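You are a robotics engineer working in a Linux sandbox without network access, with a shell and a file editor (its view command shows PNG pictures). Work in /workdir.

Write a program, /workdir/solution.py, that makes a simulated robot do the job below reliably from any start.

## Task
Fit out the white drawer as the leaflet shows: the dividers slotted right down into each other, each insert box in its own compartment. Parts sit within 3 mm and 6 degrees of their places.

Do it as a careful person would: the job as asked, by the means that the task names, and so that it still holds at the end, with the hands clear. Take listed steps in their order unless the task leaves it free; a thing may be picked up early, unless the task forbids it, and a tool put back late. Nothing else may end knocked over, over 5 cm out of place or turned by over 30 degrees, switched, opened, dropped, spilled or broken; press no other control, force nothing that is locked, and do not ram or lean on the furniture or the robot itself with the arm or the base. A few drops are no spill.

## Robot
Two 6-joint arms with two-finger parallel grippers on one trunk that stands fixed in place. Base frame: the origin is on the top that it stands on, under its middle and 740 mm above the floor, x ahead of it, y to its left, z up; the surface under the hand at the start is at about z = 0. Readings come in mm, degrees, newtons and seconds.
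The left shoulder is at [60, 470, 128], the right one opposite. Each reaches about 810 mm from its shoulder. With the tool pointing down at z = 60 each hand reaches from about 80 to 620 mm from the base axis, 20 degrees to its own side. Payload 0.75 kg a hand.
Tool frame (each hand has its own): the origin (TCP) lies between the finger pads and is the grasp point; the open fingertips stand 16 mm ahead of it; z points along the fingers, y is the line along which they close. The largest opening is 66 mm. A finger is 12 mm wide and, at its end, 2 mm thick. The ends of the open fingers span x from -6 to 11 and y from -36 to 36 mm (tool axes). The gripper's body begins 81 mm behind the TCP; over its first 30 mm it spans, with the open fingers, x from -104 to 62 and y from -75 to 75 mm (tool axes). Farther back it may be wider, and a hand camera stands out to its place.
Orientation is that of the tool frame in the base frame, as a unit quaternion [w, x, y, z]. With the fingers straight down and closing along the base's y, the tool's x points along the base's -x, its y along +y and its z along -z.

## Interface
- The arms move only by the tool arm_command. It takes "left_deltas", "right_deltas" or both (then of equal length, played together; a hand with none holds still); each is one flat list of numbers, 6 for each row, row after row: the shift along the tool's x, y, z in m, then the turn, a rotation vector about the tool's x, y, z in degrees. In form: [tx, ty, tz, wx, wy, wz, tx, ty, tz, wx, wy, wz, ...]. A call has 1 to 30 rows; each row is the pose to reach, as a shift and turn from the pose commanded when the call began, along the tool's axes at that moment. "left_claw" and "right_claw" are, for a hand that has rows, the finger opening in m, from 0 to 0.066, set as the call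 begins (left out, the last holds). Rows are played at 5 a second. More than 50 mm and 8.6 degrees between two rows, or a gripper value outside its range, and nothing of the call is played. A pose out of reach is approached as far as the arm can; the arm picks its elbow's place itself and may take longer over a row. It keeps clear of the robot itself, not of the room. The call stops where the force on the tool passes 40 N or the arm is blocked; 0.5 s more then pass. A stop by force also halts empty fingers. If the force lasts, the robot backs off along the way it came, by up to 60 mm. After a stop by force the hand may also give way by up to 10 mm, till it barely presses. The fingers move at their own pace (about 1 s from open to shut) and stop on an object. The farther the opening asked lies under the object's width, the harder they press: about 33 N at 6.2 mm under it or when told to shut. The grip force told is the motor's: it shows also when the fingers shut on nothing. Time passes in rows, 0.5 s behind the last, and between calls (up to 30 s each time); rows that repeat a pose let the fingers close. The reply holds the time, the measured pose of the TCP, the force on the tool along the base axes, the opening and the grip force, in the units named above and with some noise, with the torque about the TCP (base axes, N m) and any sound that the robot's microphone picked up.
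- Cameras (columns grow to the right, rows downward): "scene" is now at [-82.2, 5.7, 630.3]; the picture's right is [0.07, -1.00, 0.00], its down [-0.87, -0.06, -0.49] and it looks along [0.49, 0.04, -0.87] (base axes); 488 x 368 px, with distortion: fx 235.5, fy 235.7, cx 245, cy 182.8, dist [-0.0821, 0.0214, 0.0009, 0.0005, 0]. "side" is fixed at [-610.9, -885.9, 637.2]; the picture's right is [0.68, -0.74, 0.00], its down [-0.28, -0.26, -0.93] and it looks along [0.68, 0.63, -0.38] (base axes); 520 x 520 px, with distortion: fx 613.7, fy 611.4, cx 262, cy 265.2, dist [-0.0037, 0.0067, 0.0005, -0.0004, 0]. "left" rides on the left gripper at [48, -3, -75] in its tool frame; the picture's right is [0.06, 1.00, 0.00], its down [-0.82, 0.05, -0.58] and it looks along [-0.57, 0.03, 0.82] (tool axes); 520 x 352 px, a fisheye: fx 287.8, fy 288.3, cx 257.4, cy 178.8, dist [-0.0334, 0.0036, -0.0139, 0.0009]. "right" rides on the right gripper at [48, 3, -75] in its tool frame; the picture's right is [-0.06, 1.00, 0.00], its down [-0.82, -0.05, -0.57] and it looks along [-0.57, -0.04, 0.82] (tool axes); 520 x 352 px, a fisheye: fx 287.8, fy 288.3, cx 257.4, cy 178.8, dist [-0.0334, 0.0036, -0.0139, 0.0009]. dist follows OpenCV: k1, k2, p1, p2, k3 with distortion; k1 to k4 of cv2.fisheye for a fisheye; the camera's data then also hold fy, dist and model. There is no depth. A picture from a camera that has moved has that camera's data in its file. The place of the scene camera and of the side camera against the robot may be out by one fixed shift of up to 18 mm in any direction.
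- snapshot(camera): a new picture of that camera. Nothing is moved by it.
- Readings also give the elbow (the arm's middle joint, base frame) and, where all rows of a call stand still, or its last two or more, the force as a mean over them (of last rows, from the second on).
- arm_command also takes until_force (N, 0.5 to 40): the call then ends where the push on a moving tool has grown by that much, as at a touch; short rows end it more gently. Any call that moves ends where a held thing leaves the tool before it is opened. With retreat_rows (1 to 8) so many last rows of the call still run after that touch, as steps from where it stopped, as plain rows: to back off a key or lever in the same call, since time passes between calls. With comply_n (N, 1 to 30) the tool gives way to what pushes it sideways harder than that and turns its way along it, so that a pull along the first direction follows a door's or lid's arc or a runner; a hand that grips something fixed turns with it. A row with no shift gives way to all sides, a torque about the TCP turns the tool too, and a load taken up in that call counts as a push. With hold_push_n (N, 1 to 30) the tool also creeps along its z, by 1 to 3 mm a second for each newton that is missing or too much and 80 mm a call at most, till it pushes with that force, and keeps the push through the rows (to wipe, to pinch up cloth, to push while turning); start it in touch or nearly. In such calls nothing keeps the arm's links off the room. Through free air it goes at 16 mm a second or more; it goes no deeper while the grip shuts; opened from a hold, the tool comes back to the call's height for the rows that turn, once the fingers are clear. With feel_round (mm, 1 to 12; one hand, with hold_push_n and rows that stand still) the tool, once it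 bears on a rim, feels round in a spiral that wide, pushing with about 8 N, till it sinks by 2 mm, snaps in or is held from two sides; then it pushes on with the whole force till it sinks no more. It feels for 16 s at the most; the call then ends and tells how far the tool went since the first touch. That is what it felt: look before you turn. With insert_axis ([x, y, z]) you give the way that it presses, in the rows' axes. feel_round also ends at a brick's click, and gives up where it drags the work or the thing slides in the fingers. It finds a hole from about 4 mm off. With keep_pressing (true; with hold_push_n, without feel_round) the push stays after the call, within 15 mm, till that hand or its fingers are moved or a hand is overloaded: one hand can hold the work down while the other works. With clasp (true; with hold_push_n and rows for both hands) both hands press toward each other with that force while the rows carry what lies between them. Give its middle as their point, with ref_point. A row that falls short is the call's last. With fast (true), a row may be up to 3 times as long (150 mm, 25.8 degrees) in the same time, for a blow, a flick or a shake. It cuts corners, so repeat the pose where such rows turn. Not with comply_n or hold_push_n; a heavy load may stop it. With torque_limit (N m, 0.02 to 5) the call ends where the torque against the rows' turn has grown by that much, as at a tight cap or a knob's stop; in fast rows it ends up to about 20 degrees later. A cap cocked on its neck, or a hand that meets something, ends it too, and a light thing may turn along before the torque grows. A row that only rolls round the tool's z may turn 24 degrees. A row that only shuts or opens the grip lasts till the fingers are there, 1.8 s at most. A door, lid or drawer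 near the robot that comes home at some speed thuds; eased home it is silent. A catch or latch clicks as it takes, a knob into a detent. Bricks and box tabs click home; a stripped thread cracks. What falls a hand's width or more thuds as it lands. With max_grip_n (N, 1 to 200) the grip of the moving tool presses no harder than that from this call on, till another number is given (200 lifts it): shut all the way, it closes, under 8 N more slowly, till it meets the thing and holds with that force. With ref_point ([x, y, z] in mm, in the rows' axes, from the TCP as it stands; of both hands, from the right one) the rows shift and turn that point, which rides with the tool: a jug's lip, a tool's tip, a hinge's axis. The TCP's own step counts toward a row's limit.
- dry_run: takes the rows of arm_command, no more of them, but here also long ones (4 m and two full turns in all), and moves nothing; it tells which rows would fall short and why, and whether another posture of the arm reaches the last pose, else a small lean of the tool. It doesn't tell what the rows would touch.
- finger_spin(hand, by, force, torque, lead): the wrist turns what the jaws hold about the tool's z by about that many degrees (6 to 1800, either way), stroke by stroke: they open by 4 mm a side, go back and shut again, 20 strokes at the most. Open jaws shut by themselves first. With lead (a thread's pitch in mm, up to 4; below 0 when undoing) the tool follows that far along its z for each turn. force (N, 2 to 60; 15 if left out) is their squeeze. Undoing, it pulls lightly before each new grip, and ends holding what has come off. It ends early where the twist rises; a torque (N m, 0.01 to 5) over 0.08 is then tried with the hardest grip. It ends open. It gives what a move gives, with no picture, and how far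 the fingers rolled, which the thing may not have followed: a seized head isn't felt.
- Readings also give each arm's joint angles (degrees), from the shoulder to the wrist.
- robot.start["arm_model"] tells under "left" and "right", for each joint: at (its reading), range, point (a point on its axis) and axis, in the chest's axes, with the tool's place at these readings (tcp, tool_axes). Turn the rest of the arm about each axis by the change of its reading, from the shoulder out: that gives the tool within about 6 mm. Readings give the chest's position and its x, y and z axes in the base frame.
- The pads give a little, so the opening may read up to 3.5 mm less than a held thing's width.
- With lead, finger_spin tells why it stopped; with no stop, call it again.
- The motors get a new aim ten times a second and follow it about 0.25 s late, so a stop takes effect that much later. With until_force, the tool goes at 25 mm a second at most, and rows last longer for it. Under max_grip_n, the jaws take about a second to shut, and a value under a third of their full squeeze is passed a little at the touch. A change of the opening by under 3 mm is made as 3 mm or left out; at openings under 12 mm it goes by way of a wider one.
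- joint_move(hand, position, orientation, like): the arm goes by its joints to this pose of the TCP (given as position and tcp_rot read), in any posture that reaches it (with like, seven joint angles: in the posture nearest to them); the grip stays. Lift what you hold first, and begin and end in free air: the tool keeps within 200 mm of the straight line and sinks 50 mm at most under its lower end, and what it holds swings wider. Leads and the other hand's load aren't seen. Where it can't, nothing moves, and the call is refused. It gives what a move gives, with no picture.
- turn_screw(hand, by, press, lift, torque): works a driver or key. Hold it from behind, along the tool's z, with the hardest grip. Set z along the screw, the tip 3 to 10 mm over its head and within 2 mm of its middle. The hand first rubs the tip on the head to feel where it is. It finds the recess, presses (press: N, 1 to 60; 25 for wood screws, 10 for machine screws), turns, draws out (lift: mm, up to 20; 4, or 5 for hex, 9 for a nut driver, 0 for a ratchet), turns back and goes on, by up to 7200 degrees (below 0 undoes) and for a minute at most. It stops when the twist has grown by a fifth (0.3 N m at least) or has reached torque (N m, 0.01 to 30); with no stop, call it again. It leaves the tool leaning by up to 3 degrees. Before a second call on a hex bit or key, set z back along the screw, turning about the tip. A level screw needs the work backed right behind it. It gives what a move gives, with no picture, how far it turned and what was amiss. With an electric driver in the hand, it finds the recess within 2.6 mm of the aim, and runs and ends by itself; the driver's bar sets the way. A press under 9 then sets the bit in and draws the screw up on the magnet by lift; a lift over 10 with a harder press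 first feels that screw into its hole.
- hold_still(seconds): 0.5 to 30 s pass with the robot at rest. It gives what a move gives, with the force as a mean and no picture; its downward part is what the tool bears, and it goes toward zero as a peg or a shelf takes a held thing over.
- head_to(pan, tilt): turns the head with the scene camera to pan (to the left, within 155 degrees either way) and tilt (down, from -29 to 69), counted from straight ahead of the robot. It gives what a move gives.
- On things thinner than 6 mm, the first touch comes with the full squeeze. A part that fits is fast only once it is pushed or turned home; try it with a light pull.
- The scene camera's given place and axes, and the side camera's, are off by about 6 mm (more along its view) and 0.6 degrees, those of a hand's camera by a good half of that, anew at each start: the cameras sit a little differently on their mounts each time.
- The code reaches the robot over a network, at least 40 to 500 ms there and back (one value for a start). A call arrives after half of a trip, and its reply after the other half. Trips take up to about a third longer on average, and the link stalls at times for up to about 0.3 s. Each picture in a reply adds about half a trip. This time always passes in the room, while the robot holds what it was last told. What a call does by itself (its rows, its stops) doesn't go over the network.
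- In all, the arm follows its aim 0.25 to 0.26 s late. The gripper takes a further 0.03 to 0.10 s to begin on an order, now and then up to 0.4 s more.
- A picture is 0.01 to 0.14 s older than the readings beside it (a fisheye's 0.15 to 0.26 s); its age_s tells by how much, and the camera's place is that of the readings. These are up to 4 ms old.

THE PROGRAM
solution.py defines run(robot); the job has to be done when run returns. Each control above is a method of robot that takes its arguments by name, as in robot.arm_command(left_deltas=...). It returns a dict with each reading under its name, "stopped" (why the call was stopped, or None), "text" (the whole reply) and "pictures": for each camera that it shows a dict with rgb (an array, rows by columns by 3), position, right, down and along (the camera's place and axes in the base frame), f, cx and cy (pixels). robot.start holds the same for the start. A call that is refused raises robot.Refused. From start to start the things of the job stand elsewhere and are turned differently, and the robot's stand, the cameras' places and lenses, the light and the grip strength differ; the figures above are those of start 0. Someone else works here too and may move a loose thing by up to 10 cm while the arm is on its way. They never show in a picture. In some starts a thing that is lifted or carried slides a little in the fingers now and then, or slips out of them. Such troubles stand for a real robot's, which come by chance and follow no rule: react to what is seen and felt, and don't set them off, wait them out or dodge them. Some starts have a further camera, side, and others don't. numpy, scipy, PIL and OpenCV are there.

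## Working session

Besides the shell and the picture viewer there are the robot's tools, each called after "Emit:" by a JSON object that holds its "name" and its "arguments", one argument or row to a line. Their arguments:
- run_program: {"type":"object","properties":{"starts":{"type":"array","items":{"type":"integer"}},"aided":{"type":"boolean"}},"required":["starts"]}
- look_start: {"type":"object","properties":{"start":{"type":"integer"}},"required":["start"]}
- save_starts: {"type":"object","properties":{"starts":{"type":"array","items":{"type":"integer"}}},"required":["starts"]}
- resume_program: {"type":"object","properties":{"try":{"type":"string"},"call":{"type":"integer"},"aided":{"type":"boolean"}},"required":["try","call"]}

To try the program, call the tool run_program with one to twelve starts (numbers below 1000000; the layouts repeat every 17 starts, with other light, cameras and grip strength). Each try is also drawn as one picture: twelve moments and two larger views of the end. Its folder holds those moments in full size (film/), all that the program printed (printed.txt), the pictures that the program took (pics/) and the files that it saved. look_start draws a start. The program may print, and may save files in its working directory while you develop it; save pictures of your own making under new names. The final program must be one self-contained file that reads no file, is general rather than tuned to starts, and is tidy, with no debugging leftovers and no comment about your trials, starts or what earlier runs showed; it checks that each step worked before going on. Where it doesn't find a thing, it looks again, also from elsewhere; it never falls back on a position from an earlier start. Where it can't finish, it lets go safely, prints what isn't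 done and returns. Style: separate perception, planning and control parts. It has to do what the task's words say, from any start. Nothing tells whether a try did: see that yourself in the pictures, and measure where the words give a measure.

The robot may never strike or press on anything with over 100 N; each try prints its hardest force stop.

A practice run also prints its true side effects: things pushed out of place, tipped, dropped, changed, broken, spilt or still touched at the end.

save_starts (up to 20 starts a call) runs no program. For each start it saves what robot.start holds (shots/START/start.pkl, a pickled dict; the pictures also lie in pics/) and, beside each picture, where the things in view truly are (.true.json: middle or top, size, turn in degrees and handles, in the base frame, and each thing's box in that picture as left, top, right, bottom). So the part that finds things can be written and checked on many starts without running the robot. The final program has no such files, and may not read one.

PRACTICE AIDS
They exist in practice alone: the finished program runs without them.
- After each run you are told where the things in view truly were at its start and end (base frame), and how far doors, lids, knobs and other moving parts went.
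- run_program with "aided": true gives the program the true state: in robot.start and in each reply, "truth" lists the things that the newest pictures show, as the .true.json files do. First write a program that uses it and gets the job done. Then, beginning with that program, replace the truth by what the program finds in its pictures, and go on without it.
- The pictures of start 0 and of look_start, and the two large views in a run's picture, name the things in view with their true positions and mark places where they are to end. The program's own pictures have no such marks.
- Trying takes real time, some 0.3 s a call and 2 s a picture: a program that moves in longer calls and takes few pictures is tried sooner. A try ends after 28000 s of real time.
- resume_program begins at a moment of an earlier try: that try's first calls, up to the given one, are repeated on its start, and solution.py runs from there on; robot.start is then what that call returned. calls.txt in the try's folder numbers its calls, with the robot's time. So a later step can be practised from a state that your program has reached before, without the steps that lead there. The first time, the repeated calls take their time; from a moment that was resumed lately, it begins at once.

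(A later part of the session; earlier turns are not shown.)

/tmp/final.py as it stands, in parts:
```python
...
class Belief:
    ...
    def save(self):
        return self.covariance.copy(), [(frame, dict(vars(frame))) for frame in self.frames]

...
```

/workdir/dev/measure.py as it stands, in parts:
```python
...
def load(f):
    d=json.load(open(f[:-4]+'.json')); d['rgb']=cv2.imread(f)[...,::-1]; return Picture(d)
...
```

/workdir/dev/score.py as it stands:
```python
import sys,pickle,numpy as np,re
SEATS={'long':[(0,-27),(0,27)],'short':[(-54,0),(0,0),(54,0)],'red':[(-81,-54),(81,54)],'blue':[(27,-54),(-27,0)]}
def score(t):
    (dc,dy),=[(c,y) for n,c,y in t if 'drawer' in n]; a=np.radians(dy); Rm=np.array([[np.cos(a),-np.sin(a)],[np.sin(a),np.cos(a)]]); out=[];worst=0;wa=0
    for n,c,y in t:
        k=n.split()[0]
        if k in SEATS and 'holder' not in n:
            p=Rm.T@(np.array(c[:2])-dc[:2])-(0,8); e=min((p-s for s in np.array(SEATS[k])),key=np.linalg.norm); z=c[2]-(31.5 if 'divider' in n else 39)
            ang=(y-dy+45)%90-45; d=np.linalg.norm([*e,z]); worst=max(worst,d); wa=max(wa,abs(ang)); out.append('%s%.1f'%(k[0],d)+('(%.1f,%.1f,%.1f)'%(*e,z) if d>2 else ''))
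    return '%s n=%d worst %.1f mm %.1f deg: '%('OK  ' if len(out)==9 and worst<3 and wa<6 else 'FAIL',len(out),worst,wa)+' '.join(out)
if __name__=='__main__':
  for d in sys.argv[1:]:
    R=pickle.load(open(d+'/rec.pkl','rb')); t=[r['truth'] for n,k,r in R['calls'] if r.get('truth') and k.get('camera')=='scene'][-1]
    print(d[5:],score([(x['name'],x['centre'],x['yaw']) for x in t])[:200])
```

```bash
cd /workdir && cat src/g_world.py src/h_plan.py
```

```text
# ======================================================================
# Perception: the picture of the world that the program keeps
# ======================================================================

IN_GRIP = np.array([1, 0.06, 1, 0.03, 1, 0.02])      # what may vary of a part between the fingers, in the tool's axes


class World:
    """The hands, the cameras and the things, with what is known of their places."""

    JOINT_DOUBT = np.radians([0.8, 0.8, 1.2, 3.0, 3.0, 3.0])
    JOINT_DRIFT = np.radians([0.25, 0.45, 0.45, 0.65, 0.65, 0.5])       # over a radian of travel
    SEEN, CLEARLY_SEEN = 0.55, 0.82       # shares of a thing's edges that have to be found
    MOVED = 150.0       # how far from its last place a standing thing is looked for

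    def __init__(self, start):
        self.belief, self.things, self.hands, self.cameras = Belief(), [], {}, {}
        for name in HANDS:
            hand = self.hands[name] = Hand(name, Chain(start["arm_model"][name], np.round(start["chest position"])))
            hand.read(start)
            self.belief.reset(hand, self.JOINT_DOUBT)
        self.drawer, self.leaflet = Frame(pose(), kind="drawer"), Frame(pose(), kind="leaflet")
        self.missing, self.plan = [self.drawer, self.leaflet], None
        self.met, self.missed, self.failed_grips = set(), set(), []
        for kind, slots in HOLDER_SLOTS.items():
            holder = Frame(pose(), kind=kind + " holder")
            self.missing += [holder] + [Frame(pose((0, y, HOLDER_FLOOR)), holder, kind) for y in slots]
        self.missing += [Frame(pose(), kind=kind) for kind in BOXES * 2]
        for thing in self.missing:
            self.belief.reset(thing, spread((1, 0.4, 0.05), (1, 0.05, 0.3)))

    def read(self, reply):
        for hand in self.hands.values():
            before = hand.motors
            hand.read(reply)
            travel = np.linalg.norm(hand.motors - before)
            self.belief.loosen(hand, self.JOINT_DRIFT * (0.03 + min(travel, 1.0)))

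    def of_kind(self, *kinds):
        return [thing for thing in self.things if thing.kind in kinds]

    def riders(self, frame):
        return [thing for thing in self.things if thing.rides_on(frame)]

    def standing(self):
        return [thing for thing in self.things if not isinstance(thing.parent, Hand)]

    def balls(self, hand):
        return arm_balls(hand.chain, hand.joints, hand.opening)

    def mount_camera(self, hand, shots):
        """Places a hand's camera from (picture, opening) pairs, the last of them taken just now."""
        given = inverse(hand.chain.forward(hand.motors)) @ shots[-1][0].given
        mount, support = fit_mount(given, shots)
        note('mount', support)
        if support > 0.4:
            self.cameras[hand.name] = Frame(mount, hand)
        return hand.name in self.cameras

    def view(self, name, picture):
        if name not in self.cameras:
            self.cameras[name] = Frame(picture.given)
            self.belief.reset(self.cameras[name], spread(10, 0.6))
        view = View(picture, self.cameras[name])
        for hand in self.hands.values():
            own = hand.name == name
            view.hidden |= finger_mask(view, hand.world, hand.opening) if own else ball_mask(view, self.balls(hand))
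        return view

    def blur(self, view, thing):
        """How many pixels a thing may be off in a view (one standard deviation)."""
        points = np.repeat(apply(thing.world, thing.shape.corners), 2, 0)
        _, _, gain = view.across(points, np.tile(view.camera.world[:3, :2].T, (8, 1)), thing.shape.grain)
        frames = [frame for frame in self.belief.frames if thing.rides_on(frame) or view.camera.rides_on(frame)]
        J = np.hstack([view.slopes(frame, points, gain, [thing] * len(points)) for frame in frames])
        return np.sqrt(np.quantile(((J @ self.belief.doubt(*frames)) * J).sum(1), 0.75))

    def shake(self, thing, shift, degrees):
        """Allows for a thing having shifted and turned in the ways that its footing, or the grip, leaves open."""
        if isinstance(thing.parent, Hand):
            self.belief.loosen(thing, spread(shift, degrees) * IN_GRIP, inverse(thing.local) @ backed(FINGERTIPS, 5))
        else:
            stands = thing.parent is None and not thing.fallen
            self.belief.loosen(thing, spread(shift, degrees) * (STANDING if stands else 1))

    def track(self, views, focus):
        """Refines everything from new views, searching ever more widely for `focus`. Tells whether it is there."""
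        tracked = [focus] + [thing for thing in self.standing() if thing not in (focus, self.leaflet)]
        for thing in tracked:
            if thing.parent is None:
                self.shake(thing, 0.15, 0.08)
        start, results = self.belief.save(), []
        for surprise in (0, 1, 3):
            self.belief.restore(start)
            for thing in filter(focus.rides_on, self.things):
                loose = thing.kind in PARTS and thing.parent not in self.things
                self.shake(thing, *np.multiply(surprise, (4, 4) if loose else (1.5, 0.8)))
            for hand in self.hands.values():
                self.belief.loosen(hand, self.JOINT_DRIFT * surprise / 2)
            blur = max(self.blur(view, focus) for view in views)
            if blur > 7 or surprise > 1:
                fit = self.belief.fit(views, self.things, tracked, (14, 10, 4, 3), slide=44 + 8 * surprise)
            else:
                fit = self.belief.fit(views, self.things, tracked, (14, 7, 3, 3) if blur > 2 else (7, 3, 3))
            note_fit(fit, focus, blur)
            if fit.support(focus) > self.SEEN + 0.04 * surprise:
                results.append((fit.support(focus) + fit.support() - 0.05 * surprise, self.belief.save()))
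            if min(fit.support(focus), fit.support()) > self.CLEARLY_SEEN:
                break
        self.belief.restore(max(results, key=lambda result: result[0])[1] if results else start)
        return bool(results)

    def realign(self, view, part):
        """Sets a divider right by its slots, or a box by its open end, and tells whether that was needed."""
        move = (misplaced_opening if part.kind in BOXES else misplaced_slots)(view, self.things, part)
        if move is not None:
            part.local = part.local @ move
            self.belief.reset(part, spread(2, 2))
            self.track([view], part)
        return move is not None

    def lose(self, thing):
        lost = self.riders(thing)
        self.missing += lost
        self.things = [other for other in self.things if other not in lost]
        thing.attach(None)

    def admit(self, thing):
        self.things += [other for other in self.missing if other.rides_on(thing)]
        self.missing = [other for other in self.missing if other not in self.things]
        self.met.update(self.things)

    def miss(self, thing):
        """Gives up a standing thing that is not seen. Of a divider in its holder, the holder is doubted first."""
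        if thing in self.standing():
            in_holder = thing.parent in self.of_kind(thing.kind + " holder")
            self.lose(thing.parent if in_holder and thing not in self.missed else thing)
            self.missed.add(thing)

    def take_stock(self, view):
        """Counts as missing whatever stood on the table and is no longer where it was."""
        loose = [thing for thing in self.things if thing.parent is None]
        for thing in loose:
            self.shake(thing, 1.0, 0.4)
        if loose:
            fit = self.belief.fit([view], self.things, self.of_kind(*TURNS, *DIVIDERS), (5, 3, 3))
            note('stock', *['%s %.2f' % (thing.kind, fit.support(thing)) for thing in self.things])
            for thing in loose:
                if fit.support(*self.riders(thing)) < (self.SEEN if thing.kind in PARTS else self.CLEARLY_SEEN):
                    self.lose(thing)

    def inspect(self, views):
        """Counts as missing, and returns, what close views of the drawer should show and don't."""
        parts = [thing for thing in self.things if thing.parent is self.drawer]
        for part in parts:
            self.shake(part, 0.5, 0.4)
        fit = self.belief.fit(views, self.things, [self.drawer] + parts, (7, 3, 3))
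        note('inspect', fit.support(self.drawer), *['%s %.2f/%d z%.1f' % (p.kind[0], fit.support(p), fit.in_view(p).sum(), p.local[2, 3] - FLOOR) for p in parts])
        for part in parts:
            self._level(part)
        usual = fit.support(self.drawer)
        faint = [self.drawer] if usual < self.SEEN else [part for part in parts if fit.support(part) < usual - 0.45]
        gone = [thing for thing in faint if fit.in_view(thing).sum() > 5]
        for thing in gone:
            self.lose(thing)
        return gone

    def _level(self, part):
        """A part that is down on the drawer's floor stands straight under its top, which is what the views show."""
        top = Z * part.shape.extent[1, 2]
        if part.local[2, 3] < FLOOR + 1.5:
            part.local = on_table(*apply(part.local, top)[:2], yaw_of(part.local), FLOOR)
            self.belief.reset(part, spread(0.3, 0.3), pose(top))

    def wanted(self):
        """The missing things, the parts last, but for those that ride on another."""
        return sorted((thing for thing in self.missing if thing.parent is None), key=lambda thing: thing.kind in PARTS)

    def seats(self, kind):
        """Where the parts of a kind belong, in the drawer's frame."""
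        if kind in BOXES:
            return [pose((x, y, FLOOR)) for x, y in self.plan[kind]]
        if kind == "long":
            return [pose((0, y, FLOOR)) for y in LONG_AT]
        return [on_table(x, 0, 90, FLOOR) for x in SHORT_AT]

    def nests(self, part):
        """The free slots and seats that a part may have dropped into."""
        nests = [holder.world @ pose((0, y, HOLDER_FLOOR))
                 for holder in self.of_kind(part.kind + " holder") for y in HOLDER_SLOTS[part.kind]]
        if self.plan and self.drawer in self.things:
            nests += [self.drawer.world @ seat for seat in self.seats(part.kind)]
        return [nest for nest in nests if all(gap(nest, other.world)[0] > 15 for other in self.of_kind(part.kind))]

    def guess(self, view, part):
        """Where a view suggests that a missing part is."""
        return apply(Traces([view], self.things, part.kind).poses()[0], part.shape.extent.mean(0))

    def search(self, views, thing, fallen=False):
        """Looks for a missing thing, with what rides on it, and tells whether it is found."""
        if thing is self.leaflet:
            found = find_leaflet(self.belief, views[0], thing)
        elif fallen:
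            found = find_fallen(self.belief, views, self.things, thing, self.nests(thing))
        else:
            group = [thing] + [other for other in self.missing if other.parent is thing]
            found = find_standing(self.belief, views, self.things, group, self.MOVED if thing in self.met else np.inf)
        if found:
            self.belief.restore(found)
            self.admit(thing)
            if thing is self.leaflet:
                thing.attach(self.cameras["scene"])       # it shares that camera's corrections
            if fallen:
                self._settle(views[0], thing)
            note('! found' if fallen else 'found', thing.kind, thing.middle, yaw_of(thing.world), tilt_of(thing.world))
        return bool(found)

    def _settle(self, view, part):
        """Works out how, and in what, a part that has been found again rests."""
        part.local = above(part.local, max(0, -apply(part.local, part.shape.corners)[:, 2].min()))
        upright = tilt_of(part.local) < 10
        part.fallen = not upright or part.kind in BOXES        # a box that seems upright may stand on its head
        hosts = [thing for thing in self.of_kind("drawer", part.kind + " holder") if thing.contains(part.local[:3, 3])]
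        if not upright:
            self.realign(view, part)
        elif hosts:
            part.attach(hosts[0])
        self.belief.reset(part, spread(2, 2))

    def read_leaflet(self, view):
        """Reads the plan, unless that is known; tells whether it is now."""
        if self.plan is None:
            self.lose(self.leaflet)
            if self.search([view], self.leaflet):
                self.plan = read_plan(view, self.things, self.leaflet)
        return self.plan is not None


# ======================================================================
# Planning: reach, clearance, grips, look-outs and routes
# ======================================================================

DOWN = turn(Y, 180)                     # the tool, pointing down
ROLLS = (0, 90, 180, 270)               # the ways in which a part may have rolled over
LEAST_BEND = np.radians(20)             # of the elbow
TOLERANCE = 3.0                         # how far from its place a part may sit
WIDEST, TAKE_ROOM, LET_GO_ROOM = 66.0, 20.0, 12.0       # the fingers' opening, and what they leave round a part
MAST = np.vstack([beads((50, 0, 20), (50, 0, 60), 48, 2), beads((45, 0, 90), (-150, 0, 550), 24, 14)])
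OPEN_GRIPPER = np.vstack(gripper_balls(WIDEST) + [beads((0, -42, -10), (0, 42, -10), 18, 5)])
PEDESTAL_RADIUS, PEDESTAL_HEIGHT = 110.0, 92.0


def own_clearance(hand, joints):
    """How far the gripper stays from what the robot keeps free round the arm's pedestal and upper arm."""
    T, (shoulder, _, elbow, _, _, _), _ = hand.chain.frames(joints - hand.error)
    balls = moved_balls(T, OPEN_GRIPPER)
    outside = np.maximum(np.linalg.norm(balls[:, :2] - shoulder[:2], axis=1) - PEDESTAL_RADIUS,
                         balls[:, 2] - PEDESTAL_HEIGHT)
    return min((outside - balls[:, 3]).min(), distance_between(balls, beads(shoulder, elbow, 52, 14)))


def posture(hand, tool, spare=0.0):
    """Joint angles for a tool pose; None if they leave less than `spare` degrees to a limit, or mm to the arm."""
    chain, joints = hand.chain, hand.chain.solve(tool)
    if joints is None or joints[2] - chain.crook < LEAST_BEND + np.radians(spare):
        return None
    room = (joints - hand.error - chain.limits.T) * [[1], [-1]]
    if room.min() < np.radians(2 + spare) or spare and own_clearance(hand, joints) < spare:
        return None
    return joints


def posture_near(hand, tool):
    """Like posture, but leans the tool as far as it takes to reach the point."""
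    outward = unit((tool[:3, 3] - hand.chain.shoulder) * (1, 1, 0))
    for lean in sorted(range(-30, 41, 2), key=abs):
        joints = posture(hand, pose(tool[:3, 3], turn(np.cross(outward, Z), lean)[:3, :3] @ tool[:3, :3]))
        if joints is not None:
            return joints
    return None


def distance_to(things, balls):
    """The least distance from spheres to things and to the table."""
    least = (balls[:, 2] - balls[:, 3]).min()
    for thing in things:
        centres = apply(inverse(thing.world), balls[:, :3])[:, None]
        outside = np.maximum(np.maximum(thing.shape.low - centres, centres - thing.shape.high), 0)
        least = min(least, (np.sqrt((outside ** 2).sum(-1).min(1)) - balls[:, 3]).min())
    return least


def distance_between(balls, others):
    return (cdist(balls[:, :3], others[:, :3]) - balls[:, 3:] - others[:, 3]).min()


def outline_balls(thing):
    """Points over a part, in its own frame."""
    low, high = thing.shape.extent
    points = list(itertools.product(*[np.linspace(a, b, int((b - a) / 25) + 2) for a, b in zip(low, high)]))
    return np.c_[points, np.zeros(len(points))]


def clearance(world, hand, joints):
    """How far an arm in a posture, with what it holds, stays from everything else."""
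    held, T = world.riders(hand), hand.chain.forward(joints)
    other, = [arm for arm in world.hands.values() if arm is not hand]
    balls = np.vstack(arm_balls(hand.chain, joints, hand.opening)
                      + [moved_balls(T @ part.local, outline_balls(part)) for part in held])
    return min(distance_to([thing for thing in world.things if thing not in held], balls),
               distance_between(balls, MAST), own_clearance(hand, joints) + 22,
               distance_between(balls, np.vstack(world.balls(other))) - 15)


def route(world, hand, goal, wanted=30.0):
    """Postures from where the arm is to the goal, with straight joint moves between them; None if there is no way."""
    start, dice = hand.joints, np.random.default_rng(0)
    ends = [(hand.chain.forward(q)[:3, 3], clearance(world, hand, q)) for q in (start, goal)]

    def free(a, b):
        steps = np.linspace(a, b, int(np.abs((b - a) * (1, 1, 1, 0.6, 0.6, 0.3)).max() / 0.05) + 3)[1:-1]
        for q in dice.permutation(steps):
            point = hand.chain.forward(q)[:3, 3]
            needed = min(wanted, *[room - 4 + 0.15 * np.linalg.norm(point - end) for end, room in ends])
            if clearance(world, hand, q) < needed:
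                return False
        return True

    if free(start, goal):
        return [goal]
    for boldness in np.linspace(0.1, 1.0, 150):
        stops = np.linspace(start, goal, 2 + dice.integers(1, 3))[1:-1]
        stops = stops + boldness * dice.normal((0, -0.4, 0, 0, 0, 0), (0.5, 0.4, 0.4, 0, 0.2, 0.6), stops.shape)
        stops = np.clip(stops, *(hand.chain.limits + (0.3, -0.3)).T)
        way = [start, *stops, goal]
        if all(clearance(world, hand, q) > wanted for q in stops) and all(map(free, way, way[1:])):
            return way[1:]
    return None


def resting(kind, roll):
    """The pose of a part that is rolled about its x axis and rests on the table, with its middle over the origin."""
    rolled = turn(X, roll) @ pose(-SHAPES[kind].extent.mean(0))
    return above(rolled, -apply(rolled, SHAPES[kind].corners)[:, 2].min())


def grips(kind, rolls=(0,)):
    """Tool poses on a part, from above as it stands or lies rolled over, each with what speaks against it."""
    for roll in rolls:
        lies = roll % 180 != 0
        if kind in BOXES:
            spots, leans, height = [0.0], range(-30, 31, 10), BOX - 20 if lies else BOX_HEIGHT - 13
            ways = [twin @ inverse(resting(kind, roll)) @ turn(Z, yaw)
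                    for twin in twins(kind, pose()) for yaw in ((90, 270) if lies else [0])]
        else:
            spots = (-81.0, -27.0, 27.0, 81.0) if kind == "long" else (-52.0, 0.0, 52.0)
            leans, height = (range(-20, 21, 10), 0.0) if lies else (range(-40, 41, 5), 23.0)
            if lies:
                spots += tuple(SHAPES[kind].extent[:, 0] + (8, -8))
            ways = [inverse(resting(kind, roll)) @ turn(Z, yaw) for yaw in (0, 180)]
        for way, spot, lean in itertools.product(ways, spots, leans):
            grip = way @ pose((spot, 0, height)) @ DOWN @ turn(Y, lean) @ inverse(FINGERTIPS)
            yield grip, (spot / 45) ** 2 + spot / 200 + (lean / 15) ** 2 + (roll != 0)


def thickness(part, grip):
    """The part's size between the fingers."""
    return np.ptp(part.shape.extent, axis=0)[np.abs(grip[:3, 1]).argmax()]


def opening_for(part, grip, room):
    return min(thickness(part, grip) + room, WIDEST)


def strain(hand, tool, away, opening, things):
    """What speaks against working at a tool pose and leaving it for the pose `away`; infinite if it can't be done."""
    low, high = posture(hand, tool, 5), posture(hand, away, 5)
    if low is None or high is None:
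        return np.inf
    balls = np.vstack(arm_balls(hand.chain, low, opening))
    room = min(distance_to(things, balls), distance_between(balls, MAST))
    stretch = np.degrees(min(low[2], high[2]) - hand.chain.crook)
    return np.inf if room < 1.5 else 3 / room + (25 / stretch) ** 2 + (low[5] / 3) ** 2


def twins(kind, place):
    """The poses in which a part looks the same."""
    return [place @ turn(Z, yaw) for yaw in range(0, 360, 90 if kind in BOXES else 180)]


def easiest_first(options):
    return sorted((option for option in options if option[0] < np.inf), key=lambda option: option[0])


def finger_lift(world, tool):
    """How far above a pose that holds a box in the drawer the tool has to stay, for the fingers to clear the walls."""
    fingers = np.vstack([finger for room in np.linspace(0, LET_GO_ROOM, 4) for finger in gripper_balls(BOX + room)[:2]])
    walls = world.of_kind("drawer", *DIVIDERS)
    return next((lift for lift in range(30) if distance_to(walls, moved_balls(above(tool, lift), fingers)) > 2.5), 30)


def holds(world, part, rolls=(0,)):
    """(cost, hand, grip) for each way to get hold of a part."""
    if isinstance(part.parent, Hand):
        return [(0.0, part.parent, inverse(part.local))]
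    others, options = [thing for thing in world.things if thing is not part], []
    for hand, (grip, cost) in itertools.product(world.hands.values(), grips(part.kind, rolls)):
        if part.kind in BOXES and part.parent is world.drawer:
            lift = finger_lift(world, part.world @ grip)
            grip, cost = above(grip, lift), cost + lift
        tool = backed(part.world @ grip, 5)
        cost += 4 * sum(np.all(np.less(gap(tool, failed), (15, 25))) for failed in world.failed_grips)
        if tool[2, 2] < -0.5:
            cost += strain(hand, tool, above(tool, 20), opening_for(part, grip, TAKE_ROOM), others)
            options.append((cost, hand, grip))
    return easiest_first(options)


def placings(world, hand, part, grip, seat):
    """(cost, the part's pose in the drawer) for each way to put a held part in a seat."""
    others, options = [thing for thing in world.things if thing is not part], []
    for twin in twins(part.kind, seat):
        lift = max(FRONT_TOP + 2 - (twin @ grip @ FINGERTIPS)[2, 3], 0) if part.kind in BOXES else 0
        tool = above(world.drawer.world @ twin @ grip, lift)
        options.append((strain(hand, tool, above(tool, 60), opening_for(part, grip, LET_GO_ROOM), others), twin))
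    return easiest_first(options)


def plan_transfer(world, parts, seats):
    """The easiest (hand, part, grip, seat) of the best way to share the parts out among the seats, or None."""
    best = {}
    for i, part in enumerate(parts):
        for (take, hand, grip), (j, seat) in itertools.product(holds(world, part), enumerate(seats)):
            record = best.get((i, j), [np.inf])[0]
            for put, twin in placings(world, hand, part, grip, seat)[:1] if take < record else ():
                if take + put < record:
                    best[i, j] = take + put, hand, part, grip, twin
    pairings = [[best[pair] for pair in enumerate(order) if pair in best]
                for order in itertools.permutations(range(max(len(parts), len(seats))))]
    transfers = min(pairings, key=lambda pairing: (-len(pairing), sum(transfer[0] for transfer in pairing)))
    return easiest_first(transfers)[0][1:] if transfers else None


def plan_meeting(world, part, giver, hold, taker, grip):
    """A pose in the air at which two hands can both hold a part, or None."""
    ours = moved_balls(hold, np.vstack(gripper_balls(opening_for(part, hold, TAKE_ROOM))))
    theirs = np.vstack(gripper_balls(opening_for(part, grip, TAKE_ROOM)))
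    if min(distance_between(ours, moved_balls(backed(grip, away), theirs)) for away in (0, 30, 60)) < 8:
        return None
    down, across = unit(hold[:3, 2] + grip[:3, 2]), unit(hold[:3, 2] - grip[:3, 2]) * np.sign(taker.chain.shoulder[1])
    level = pose(rotation=np.array([np.cross(down, across), across, -down])) @ pose(-part.shape.extent.mean(0))
    others, options = [thing for thing in world.things if thing is not part], []
    for x, y, yaw in itertools.product((240, 300, 360), (-50, 0, 50), (-30, 0, 30)):
        meeting = on_table(x, y, yaw, 170) @ level
        tools = [(giver, meeting @ hold), (taker, meeting @ grip)]
        cost = sum(strain(hand, tool, backed(tool, 85), WIDEST, others) for hand, tool in tools)
        if cost < np.inf and distance_to(others, moved_balls(meeting, outline_balls(part))) > 30:
            options.append((cost + abs(yaw) / 100 + abs(y) / 500, meeting))
    return easiest_first(options)[0][1] if options else None


def plan_handover(world, parts, seats):
    """For a part that no hand can fit alone: (giver, hold, meeting) and (taker, part, grip, seat), or None."""
    options = []
    for part, taker in itertools.product(parts, world.hands.values()):
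        gives = [option for option in holds(world, part, ROLLS) if option[1] is not taker]
        for (grip, cost), seat in itertools.product(grips(part.kind), seats if gives else ()):
            puts = placings(world, taker, part, grip, seat)[:1]
            for (put, twin), (take, giver, hold) in itertools.product(puts, gives):
                if -0.6 < hold[:3, 2] @ grip[:3, 2] < 0.8:
                    options.append((take + cost + put, part, giver, hold, taker, grip, twin))
    for _, part, giver, hold, taker, grip, twin in easiest_first(options):
        meeting = plan_meeting(world, part, giver, hold, taker, grip)
        if meeting is not None:
            return (giver, hold, meeting), (taker, part, grip, twin)
    return None


def plan_rest(world, hand, part, seats):
    """A tool pose that sets a held part down on the bare table, best where it can be taken to a seat; or None."""
    grip, others, options = inverse(part.local), [thing for thing in world.things if thing is not part], []
    stance = min((resting(part.kind, roll) @ twin for roll in (0, 90, 180) for twin in twins(part.kind, pose())),
                 key=lambda stance: (stance @ grip)[2, 2])
    for x, y, yaw in itertools.product(range(150, 500, 50), range(-400, 401, 50), range(0, 360, 45)):
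        place = on_table(x, y, yaw) @ stance
        tool, outline = above(place @ grip, 8), moved_balls(above(place, 25), outline_balls(part))
        if posture(hand, tool) is not None and distance_to(others, outline) > 24:
            options.append((strain(hand, tool, above(tool, 90), WIDEST, others) + abs(y) / 100, place))
    rests = [Frame(place, kind=part.kind) for _, place in easiest_first(options)[:40]]
    handy = (rest for rest in rests if plan_transfer(world, [rest], seats) or plan_handover(world, [rest], seats))
    return next((rest.world @ grip for rest in itertools.chain(handy, rests)), None)


def plan_lookout(world, hand, target, along, busy):
    """A posture from which a hand's camera sees a point well, looking a little aslant of the direction `along`.

    The other arm takes up the spheres `busy`.
    """
    mount, options = world.cameras[hand.name].local, []
    for bearing, height, reach in itertools.product(range(0, 360, 15), (30, 42, 54), (220, 260, 300, 360)):
        camera = pose(target) @ turn(Z, bearing) @ turn(X, 90 + height) @ pose(-Z * reach) @ turn(X, -3)
        joints = posture(hand, camera @ inverse(mount), 8)
        if joints is not None and distance_to([world.leaflet], beads(camera[:3, 3], target, 10, 12)[:-2]) > 0:
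            aslant = np.degrees(np.arccos(min(abs(unit(camera[:2, 2]) @ along[:2]), 1)))
            options.append((reach + 1.5 * abs(aslant - 28) + abs(height - 42), joints))
    for _, joints in easiest_first(options):
        balls = np.vstack(arm_balls(hand.chain, joints, WIDEST))
        if distance_between(balls, np.vstack([busy, MAST])) > 45 and distance_to(world.standing(), balls) > 35:
            return joints
    return None


def parking(hand):
    side = np.sign(hand.chain.shoulder[1])
    return hand.chain.solve(on_table(250, side * 400, -side * 20, 260) @ DOWN)


def off_centre(world, part, seat):
    """How far a part's middle lies to the side of a seat's."""
    return np.linalg.norm(apply(inverse(world.drawer.world @ seat), part.middle)[:2])


def sits(world, part, seat):
    """Whether a part is right down in a seat. A divider's slots then leave it less play than the task allows."""
    spot = inverse(world.drawer.world @ seat) @ part.world
    angle = min(gap(twin, spot)[1] for twin in twins(part.kind, pose()))
    in_place = off_centre(world, part, seat) < (TOLERANCE if part.kind in BOXES else 8)
    return not isinstance(part.parent, Hand) and spot[2, 3] < 2.4 and in_place and angle < 5


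def obstructs(world, part):
    """Whether a loose part lies in or over the drawer."""
    points = apply(inverse(world.drawer.world) @ part.world, outline_balls(part)[:, :3])
    return (np.abs(points[:, :2]) < (HALF_LENGTH + GROOVE_DEPTH, HALF_WIDTH)).all(1).any()


def work_left(world):
    """(kind, loose parts, empty seats) for each step of the leaflet that is not done yet."""
    steps = []
    for kind in PARTS:
        parts, seats = world.of_kind(kind), world.seats(kind)
        loose = [part for part in parts if not any(sits(world, part, seat) for seat in seats)]
        empty = [seat for seat in seats if not any(sits(world, part, seat) for part in parts)]
        steps += [(kind, loose, empty)] * bool(empty)
    return steps
```

```bash
cd /workdir && python3 - <<'EOF'
import pickle
R=pickle.load(open('runs/030_start281/rec.pkl','rb'))
t=[r['truth'] for n,k,r in R['calls'] if r.get('truth') and k.get('camera')=='scene'][-1]
for x in t: print(x)
EOF
python3 dev/score.py runs/030_start* runs/029_start* runs/028_start* 2>&1 | cut -c1-200; cat dev/measure.py; sed -n 1,60p src/c_shapes.py
```

```text
{'name': 'white drawer', 'centre': [293.0, 87.0, 31.0], 'size': [252.0, 202.0, 62.0], 'yaw': -89.0, 'tilt': 0, 'foot_top_z': [0.0, 62.0]}
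{'name': 'long divider', 'centre': [329.0, 88.0, 32.0], 'size': [218.0, 6.0, 45.0], 'yaw': -89.0, 'tilt': 0, 'foot_top_z': [9.0, 54.0]}
{'name': 'long divider', 'centre': [275.0, 86.0, 32.0], 'size': [218.0, 6.0, 45.0], 'yaw': -89.0, 'tilt': 0, 'foot_top_z': [9.0, 54.0]}
{'name': 'short divider', 'centre': [303.0, 33.0, 32.0], 'size': [154.0, 6.0, 45.0], 'yaw': -177.0, 'tilt': 0, 'foot_top_z': [9.0, 54.0]}
{'name': 'short divider', 'centre': [302.0, 86.0, 32.0], 'size': [154.0, 6.0, 45.0], 'yaw': -178.0, 'tilt': 0, 'foot_top_z': [9.0, 54.0]}
{'name': 'short divider', 'centre': [301.0, 141.0, 32.0], 'size': [154.0, 6.0, 45.0], 'yaw': -178.0, 'tilt': 0, 'foot_top_z': [9.0, 54.0]}
{'name': 'red insert box', 'centre': [245.0, 165.0, 39.0], 'size': [46.0, 46.0, 60.0], 'yaw': 1.0, 'tilt': 0, 'foot_top_z': [9.0, 69.0]}
{'name': 'red insert box', 'centre': [357.0, 8.0, 39.0], 'size': [46.0, 46.0, 60.0], 'yaw': 92.0, 'tilt': 0, 'foot_top_z': [9.0, 69.0]}
{'name': 'blue insert box', 'centre': [249.0, 59.0, 39.0], 'size': [46.0, 46.0, 60.0], 'yaw': -178.0, 'tilt': 0, 'foot_top_z': [9.0, 69.0]}
{'name': 'blue insert box', 'centre': [302.0, 114.0, 39.0], 'size': [46.0, 46.0, 60.0], 'yaw': -179.0, 'tilt': 0, 'foot_top_z': [9.0, 69.0]}
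{'name': 'short slotted holder', 'centre': [243.0, 346.0, 11.0], 'size': [120.0, 100.0, 22.0], 'yaw': -110.0, 'tilt': 0, 'foot_top_z': [0.0, 22.0]}
{'name': 'wide slotted holder', 'centre': [224.0, -210.0, 11.0], 'size': [100.0, 140.0, 22.0], 'yaw': -64.0, 'tilt': 0, 'foot_top_z': [0.0, 22.0]}
030_start281 OK   n=9 worst 2.3 mm 2.0 deg: l1.2 l1.3 s1.2 s1.6 s1.1 r2.3(2.2,-0.6,0.0) r1.1 b1.5 b1.5
030_start282 OK   n=9 worst 1.3 mm 1.0 deg: l0.6 l0.6 s1.0 s0.5 s1.2 r1.3 r1.2 b1.0 b0.5
030_start283 OK   n=9 worst 2.1 mm 2.0 deg: l0.5 l0.5 s0.7 s0.6 s0.7 r1.0 r0.7 b2.1(-1.6,1.3,0.0) b1.7
030_start284 OK   n=9 worst 1.5 mm 1.0 deg: l1.4 l1.1 s1.1 s0.7 s0.6 r1.3 r1.5 b0.8 b0.8
030_start285 OK   n=9 worst 1.4 mm 1.0 deg: l1.1 l1.1 s1.1 s1.1 s1.1 r1.0 r0.0 b1.4 b1.0
030_start286 OK   n=9 worst 1.8 mm 2.0 deg: l1.2 l0.6 s0.8 s0.7 s1.0 r1.6 r1.6 b1.1 b1.8
030_start287 OK   n=9 worst 1.7 mm 1.0 deg: l0.9 l0.8 s0.9 s0.9 s0.9 r0.2 r1.0 b1.7 b0.6
030_start288 OK   n=9 worst 2.6 mm 1.0 deg: l1.9 l1.3 s2.2(1.8,1.1,0.5) s1.9 s2.3(1.5,1.7,0.5) r1.6 r2.6(-0.2,2.6,0.0) b1.0 b1.5
030_start289 OK   n=9 worst 2.0 mm 1.0 deg: l1.1 l0.6 s0.6 s0.8 s1.8 r1.9 r2.0(-0.9,-1.8,0.0) b1.9 b0.4
030_start290 OK   n=9 worst 2.2 mm 1.0 deg: l1.1 l0.5 s1.0 s1.3 s1.7 r2.2(-1.4,1.6,0.0) r1.0 b0.9 b1.2
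029_start278 FAIL n=9 worst 367.6 mm 40.0 deg: l209.5(-72.5,196.6,-2.5) l237.2(-26.7,235.7,-2.5) s253.3(4.2,-253.3,-2.5) s272.3(-3.0,-272.3,-2.5) s290.6(-11.2,-290.3,-2.5) r0.8 r1.1 b367.6(260.7,-259.
029_start279 FAIL n=9 worst 382.4 mm 26.0 deg: l300.2(-299.3,-23.2,-2.5) l322.0(-321.3,-20.6,-2.5) s244.5(187.6,-156.8,-2.5) s237.6(209.8,-111.4,-2.5) s241.6(232.1,-67.0,-2.5) r0.6 r1.1 b382.4(316.1,2
029_start280 FAIL n=9 worst 347.9 mm 44.0 deg: l286.4(6.1,-286.3,-2.5) l291.1(-54.2,-286.0,-2.5) s286.3(76.4,275.9,-2.5) s278.4(26.2,277.2,-2.5) s279.8(-25.9,278.6,-2.5) r1.1 r0.9 b347.9(-72.1,340.3,-
028_start264 FAIL n=9 worst 354.1 mm 29.0 deg: l275.7(-270.3,-54.3,-2.5) l249.4(-249.3,1.3,-2.5) s290.9(262.0,-126.5,-2.5) s254.1(240.8,-81.2,-2.5) s222.5(219.6,-35.8,-2.5) r354.1(-205.8,288.0,-9.0) r
028_start271 FAIL n=9 worst 283.2 mm 30.0 deg: l198.0(-54.4,190.3,-2.5) l219.9(-3.2,219.8,-2.5) s245.7(-68.2,-236.0,-2.5) s255.3(-22.4,-254.3,-2.5) s273.7(24.5,-272.6,-2.5) r203.4(4.7,202.7,-17.0) r26
028_start273 FAIL n=9 worst 306.6 mm 37.0 deg: l268.9(-252.2,-93.4,-2.5) l292.0(-288.5,-45.4,-2.5) s228.9(206.0,-99.7,-2.5) s203.0(196.6,-50.3,-2.5) s186.4(186.4,-2.0,-2.5) r306.6(-275.1,134.3,-17.0) 
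028_start274 FAIL n=9 worst 470.4 mm 36.0 deg: l293.1(-277.4,-94.9,-2.5) l315.5(-312.0,-46.5,-2.5) s208.5(201.0,-55.6,-2.5) s216.8(216.6,-8.4,-2.5) s235.4(232.2,38.7,-2.5) r470.4(-287.2,372.2,-17.0) r
028_start275 FAIL n=9 worst 458.5 mm 38.0 deg: l350.4(-327.7,-124.0,-2.5) l346.2(-340.0,-65.2,-2.5) s235.8(214.4,-98.1,-2.5) s216.0(210.5,-48.1,-2.5) s206.7(206.7,1.9,-2.5) r104.8(-93.8,43.6,-17.0) r1
028_start276 FAIL n=9 worst 309.1 mm 32.0 deg: l309.1(-288.7,-110.5,-2.5) l278.7(-273.7,-52.3,-2.5) s237.8(231.1,-56.2,-2.5) s208.2(207.9,-11.7,-2.5) s187.7(184.7,33.8,-2.5) r292.7(-276.3,95.2,-17.0) 
028_start277 FAIL n=9 worst 299.8 mm 42.0 deg: l292.5(-288.5,-48.0,-2.5) l254.8(-254.8,1.9,-2.5) s286.3(227.4,-173.9,-2.5) s243.5(207.0,-128.2,-2.5) s204.3(186.5,-83.4,-2.5) r128.3(-115.8,54.9,-7.0) r
"""Offline: fit drawer + parts in the last close views of a run; print each part's offset from its place."""
import sys,glob,json,re,pickle,os
sys.path.insert(0,'/workdir/dev')
exec(''.join(open(f).read() for f in sorted(glob.glob('/workdir/src/*.py'))))
def note(*a): pass
note_fit=note
np.set_printoptions(suppress=True,precision=1,linewidth=200)
PLAN={'red':[(-81,-54),(81,54)],'blue':[(27,-54),(-27,0)]}
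def load(f):
    d=json.load(open(f[:-4]+'.json')); d['rgb']=cv2.imread(f)[...,::-1]; return Picture(d)
def mount(name):
    s=1 if name=='left' else -1
    u,_,vt=np.linalg.svd(np.c_[(0.06*s,1,0),(-0.82,0.05*s,-0.58),(-0.57,0.035*s,0.82)]); return pose((48,-3*s,-75),u@vt)
def measure(d,centre,yaw,draw=None):
    drawer=Frame(on_table(centre[0],centre[1],yaw)@pose((0,8,0)),kind='drawer'); b=Belief(); b.reset(drawer,spread(0.01,0.01))
    seats=[('long',pose((0,y,FLOOR))) for y in LONG_AT]+[('short',on_table(x,0,90,FLOOR)) for x in SHORT_AT]+[(k,pose((x,y,FLOOR))) for k in PLAN for x,y in PLAN[k]]
    parts=[Frame(s.copy(),drawer,k) for k,s in seats]; things=[drawer]+parts
    for p in parts: b.reset(p,spread(0.3,0.3))
    views=[]
    for n in HANDS:
        pic=load(sorted(glob.glob(d+'/pics/*_%s.png'%n))[-1]); cam=Frame(pic.given); b.reset(cam,spread(8,3)); v=View(pic,cam)
        v.hidden|=cv2.dilate(finger_mask(v,pic.given@inverse(mount(n)),66),np.ones((15,15),np.uint8)); views.append(v)
        b.fit([v],things,things,(14,10,4,3),slide=60)
        b.reset(cam,spread(2,0.5))
    for p in parts: b.reset(p,spread((3,3,0.2),(0.3,0.3,2)) if p.kind in BOXES else spread((2,2,0.5),(1,0.3,0.5)))
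    fit=b.fit(views,things,things,(7,4,3,3,3))
    out=[]
    for p,(k,s) in zip(parts,seats):
        m=p.shape.extent.mean(0); out.append((k,s[:2,3],apply(p.local,m)-apply(s,m),yaw_of(inverse(s)@p.local),fit.support(p)))
    return out,fit.support()
def truth_offsets(t):
    (dc,dy),=[(c,y) for n,c,y in t if 'drawer' in n]; D=on_table(dc[0],dc[1],dy)@pose((0,8,0))
    return dc,dy,[(n.split()[0],apply(inverse(D),c)[:2]) for n,c,y in t if 'divider' in n or 'box' in n]
def report(d,t):
    dc,dy,tr=truth_offsets(t); out,sup=measure(d,dc,dy); rows=[]; s=''
    for k,seat,e,a,su in out:
        te=min((p-seat for kk,p in tr if kk==k),key=np.linalg.norm); rows.append((k,seat,e,a,te))
        s+=' %s%.1f'%(k[0],np.linalg.norm(e))+('(%.1f,%.1f|%.1f,%.1f)'%(*e[:2],*te) if k in BOXES else '')
    print(d[5:],'sup %.2f worst %.1f ang %.1f:'%(sup,max(np.linalg.norm(r[2]) for r in rows),max(abs(r[3]) for r in rows))+s,flush=True); return rows
if __name__=='__main__':
    allrows={}
    for d in sys.argv[1:]:
        if os.path.exists(d+'/rec.pkl'):
            R=pickle.load(open(d+'/rec.pkl','rb')); t=[r['truth'] for n,k,r in R['calls'] if r.get('truth') and k.get('camera')=='scene'][-1]
            t=[(x['name'],x['centre'],x['yaw']) for x in t]
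        else:
            t=[(n.strip(),np.array([float(v) for v in c.split(',')]),float(y)) for n,c,y in re.findall(r'([a-z ]+) middle \[([^\]]+)\], turned (\S+) degrees',open(d+'/end.txt').read())]
        try: allrows[d]=report(d,t)
        except Exception as e: print(d,repr(e))
    pickle.dump(allrows,open('/tmp/measure.pkl','wb'))


# ======================================================================
# Perception: what the things look like
# ======================================================================

TABLE, WHITE, PLY, FACE, OAK, GROOVE, RED, BLUE, PAPER, DARK_RED, DARK_BLUE = range(11)
# Warmth (red against blue), redness (red against green) and log brightness of each surface.
LOOKS = np.array([(-0.08, -0.035, -0.4), (0.0, 0.0, 0.0), (0.115, 0.04, 0.15), (0.24, 0.085, -0.25),
                  (0.29, 0.11, -0.2), (0.14, 0.05, -0.7), (0.5, 0.43, -0.95), (-0.41, -0.23, -0.95),
                  (0.03, 0.01, 0.15), (0.5, 0.43, -1.8), (-0.41, -0.23, -1.8)])

PITCH = 54.0            # from one compartment to the next
HALF_LENGTH, HALF_WIDTH = 105.0, 78.0       # inside of the drawer
FLOOR, RIM, FRONT_TOP, WALL, GROOVE_DEPTH = 9.0, 58.0, 62.0, 15.0, 5.0
HOLDER_FLOOR, HOLDER_TOP = 6.0, 22.0
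BOARD, BOARD_HEIGHT, SLOT = 6.0, 45.0, 7.0
BOX, BOX_HEIGHT, BOX_WALL = 46.0, 60.0, 3.0
LONG_AT = (-PITCH / 2, PITCH / 2)
SHORT_AT = (-PITCH, 0.0, PITCH)


class Shape:
    """A union of blocks (x0, x1, y0, y1, z0, z1), each with a surface for its x, y and z faces.

    Its edges may be rounded, and it may taper to `foot` times its width at z = 0.
    """

    def __init__(self, blocks, rounding=0.0, foot=1.0):
        bounds = np.array([block[:6] for block in blocks], float).reshape(-1, 3, 2)
        self.low, self.high = bounds[..., 0], bounds[..., 1]
        self.surfaces = np.array([np.broadcast_to(block[6], 3) for block in blocks])
        self.extent = np.array([self.low.min(0), self.high.max(0)])
        self.corners = np.array(list(itertools.product(*self.extent.T)))
        self.edges, self.bulges = map(np.array, zip(*self._creases(bounds)))
        self.rounding, self.foot, self.flare = rounding, foot, (1 - foot) / self.extent[1, 2]
        self.grain = 0.6 + rounding / 4        # how sharply its edges show
        self.edges *= foot / (1 - self.flare * self.edges[..., 2:])

    def _creases(self, bounds):
        """Each edge's ends and, where it is convex, the sum of its faces' normals."""
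        cuts = [np.unique(bounds[:, axis]) for axis in range(3)]
        middles = np.stack(np.meshgrid(*[(c[1:] + c[:-1]) / 2 for c in cuts], indexing="ij"), -1)[..., None, :]
        solid = np.pad(((middles > self.low) & (middles < self.high)).all(-1).any(-1), 1).astype(int)
        for axis in range(3):
            u, v = (axis + 1) % 3, (axis + 2) % 3
            s = solid.transpose(u, v, axis)
            quarters = np.array([s[1:, 1:], s[:-1, 1:], s[1:, :-1], s[:-1, :-1]])
            kind = np.tensordot([1, 2, 4, 8], quarters, 1) * (quarters.sum(0) % 2)
            for i, j in np.argwhere(kind.any(-1)):
                changes = np.flatnonzero(np.diff(kind[i, j]))
                for first, last in zip(changes, changes[1:]):
                    if kind[i, j, last]:
                        ends = np.empty((2, 3))
                        ends[:, u], ends[:, v], ends[:, axis] = cuts[u][i], cuts[v][j], cuts[axis][[first, last]]
                        bulge = np.zeros(3)
                        bulge[[u, v]] = {1: (-1, -1), 2: (1, -1), 4: (-1, 1), 8: (1, 1)}.get(kind[i, j, last], 0)
                        yield ends, bulge

    def cast(self, origin, rays):
```

```bash
cd /workdir && python3 - <<'EOF'
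from PIL import Image
ims=[Image.open(f'runs/031_start1020/pics/{n}.png') for n in ('429_right','430_left','433_right','436_left')]
W=Image.new('RGB',(1560,1056))
for i,im in enumerate(ims): W.paste(im.resize((780,528),Image.LANCZOS),((i%2)*780,(i//2)*528))
W.save('/tmp/m.png')
EOF
```

```text
(no output)
```

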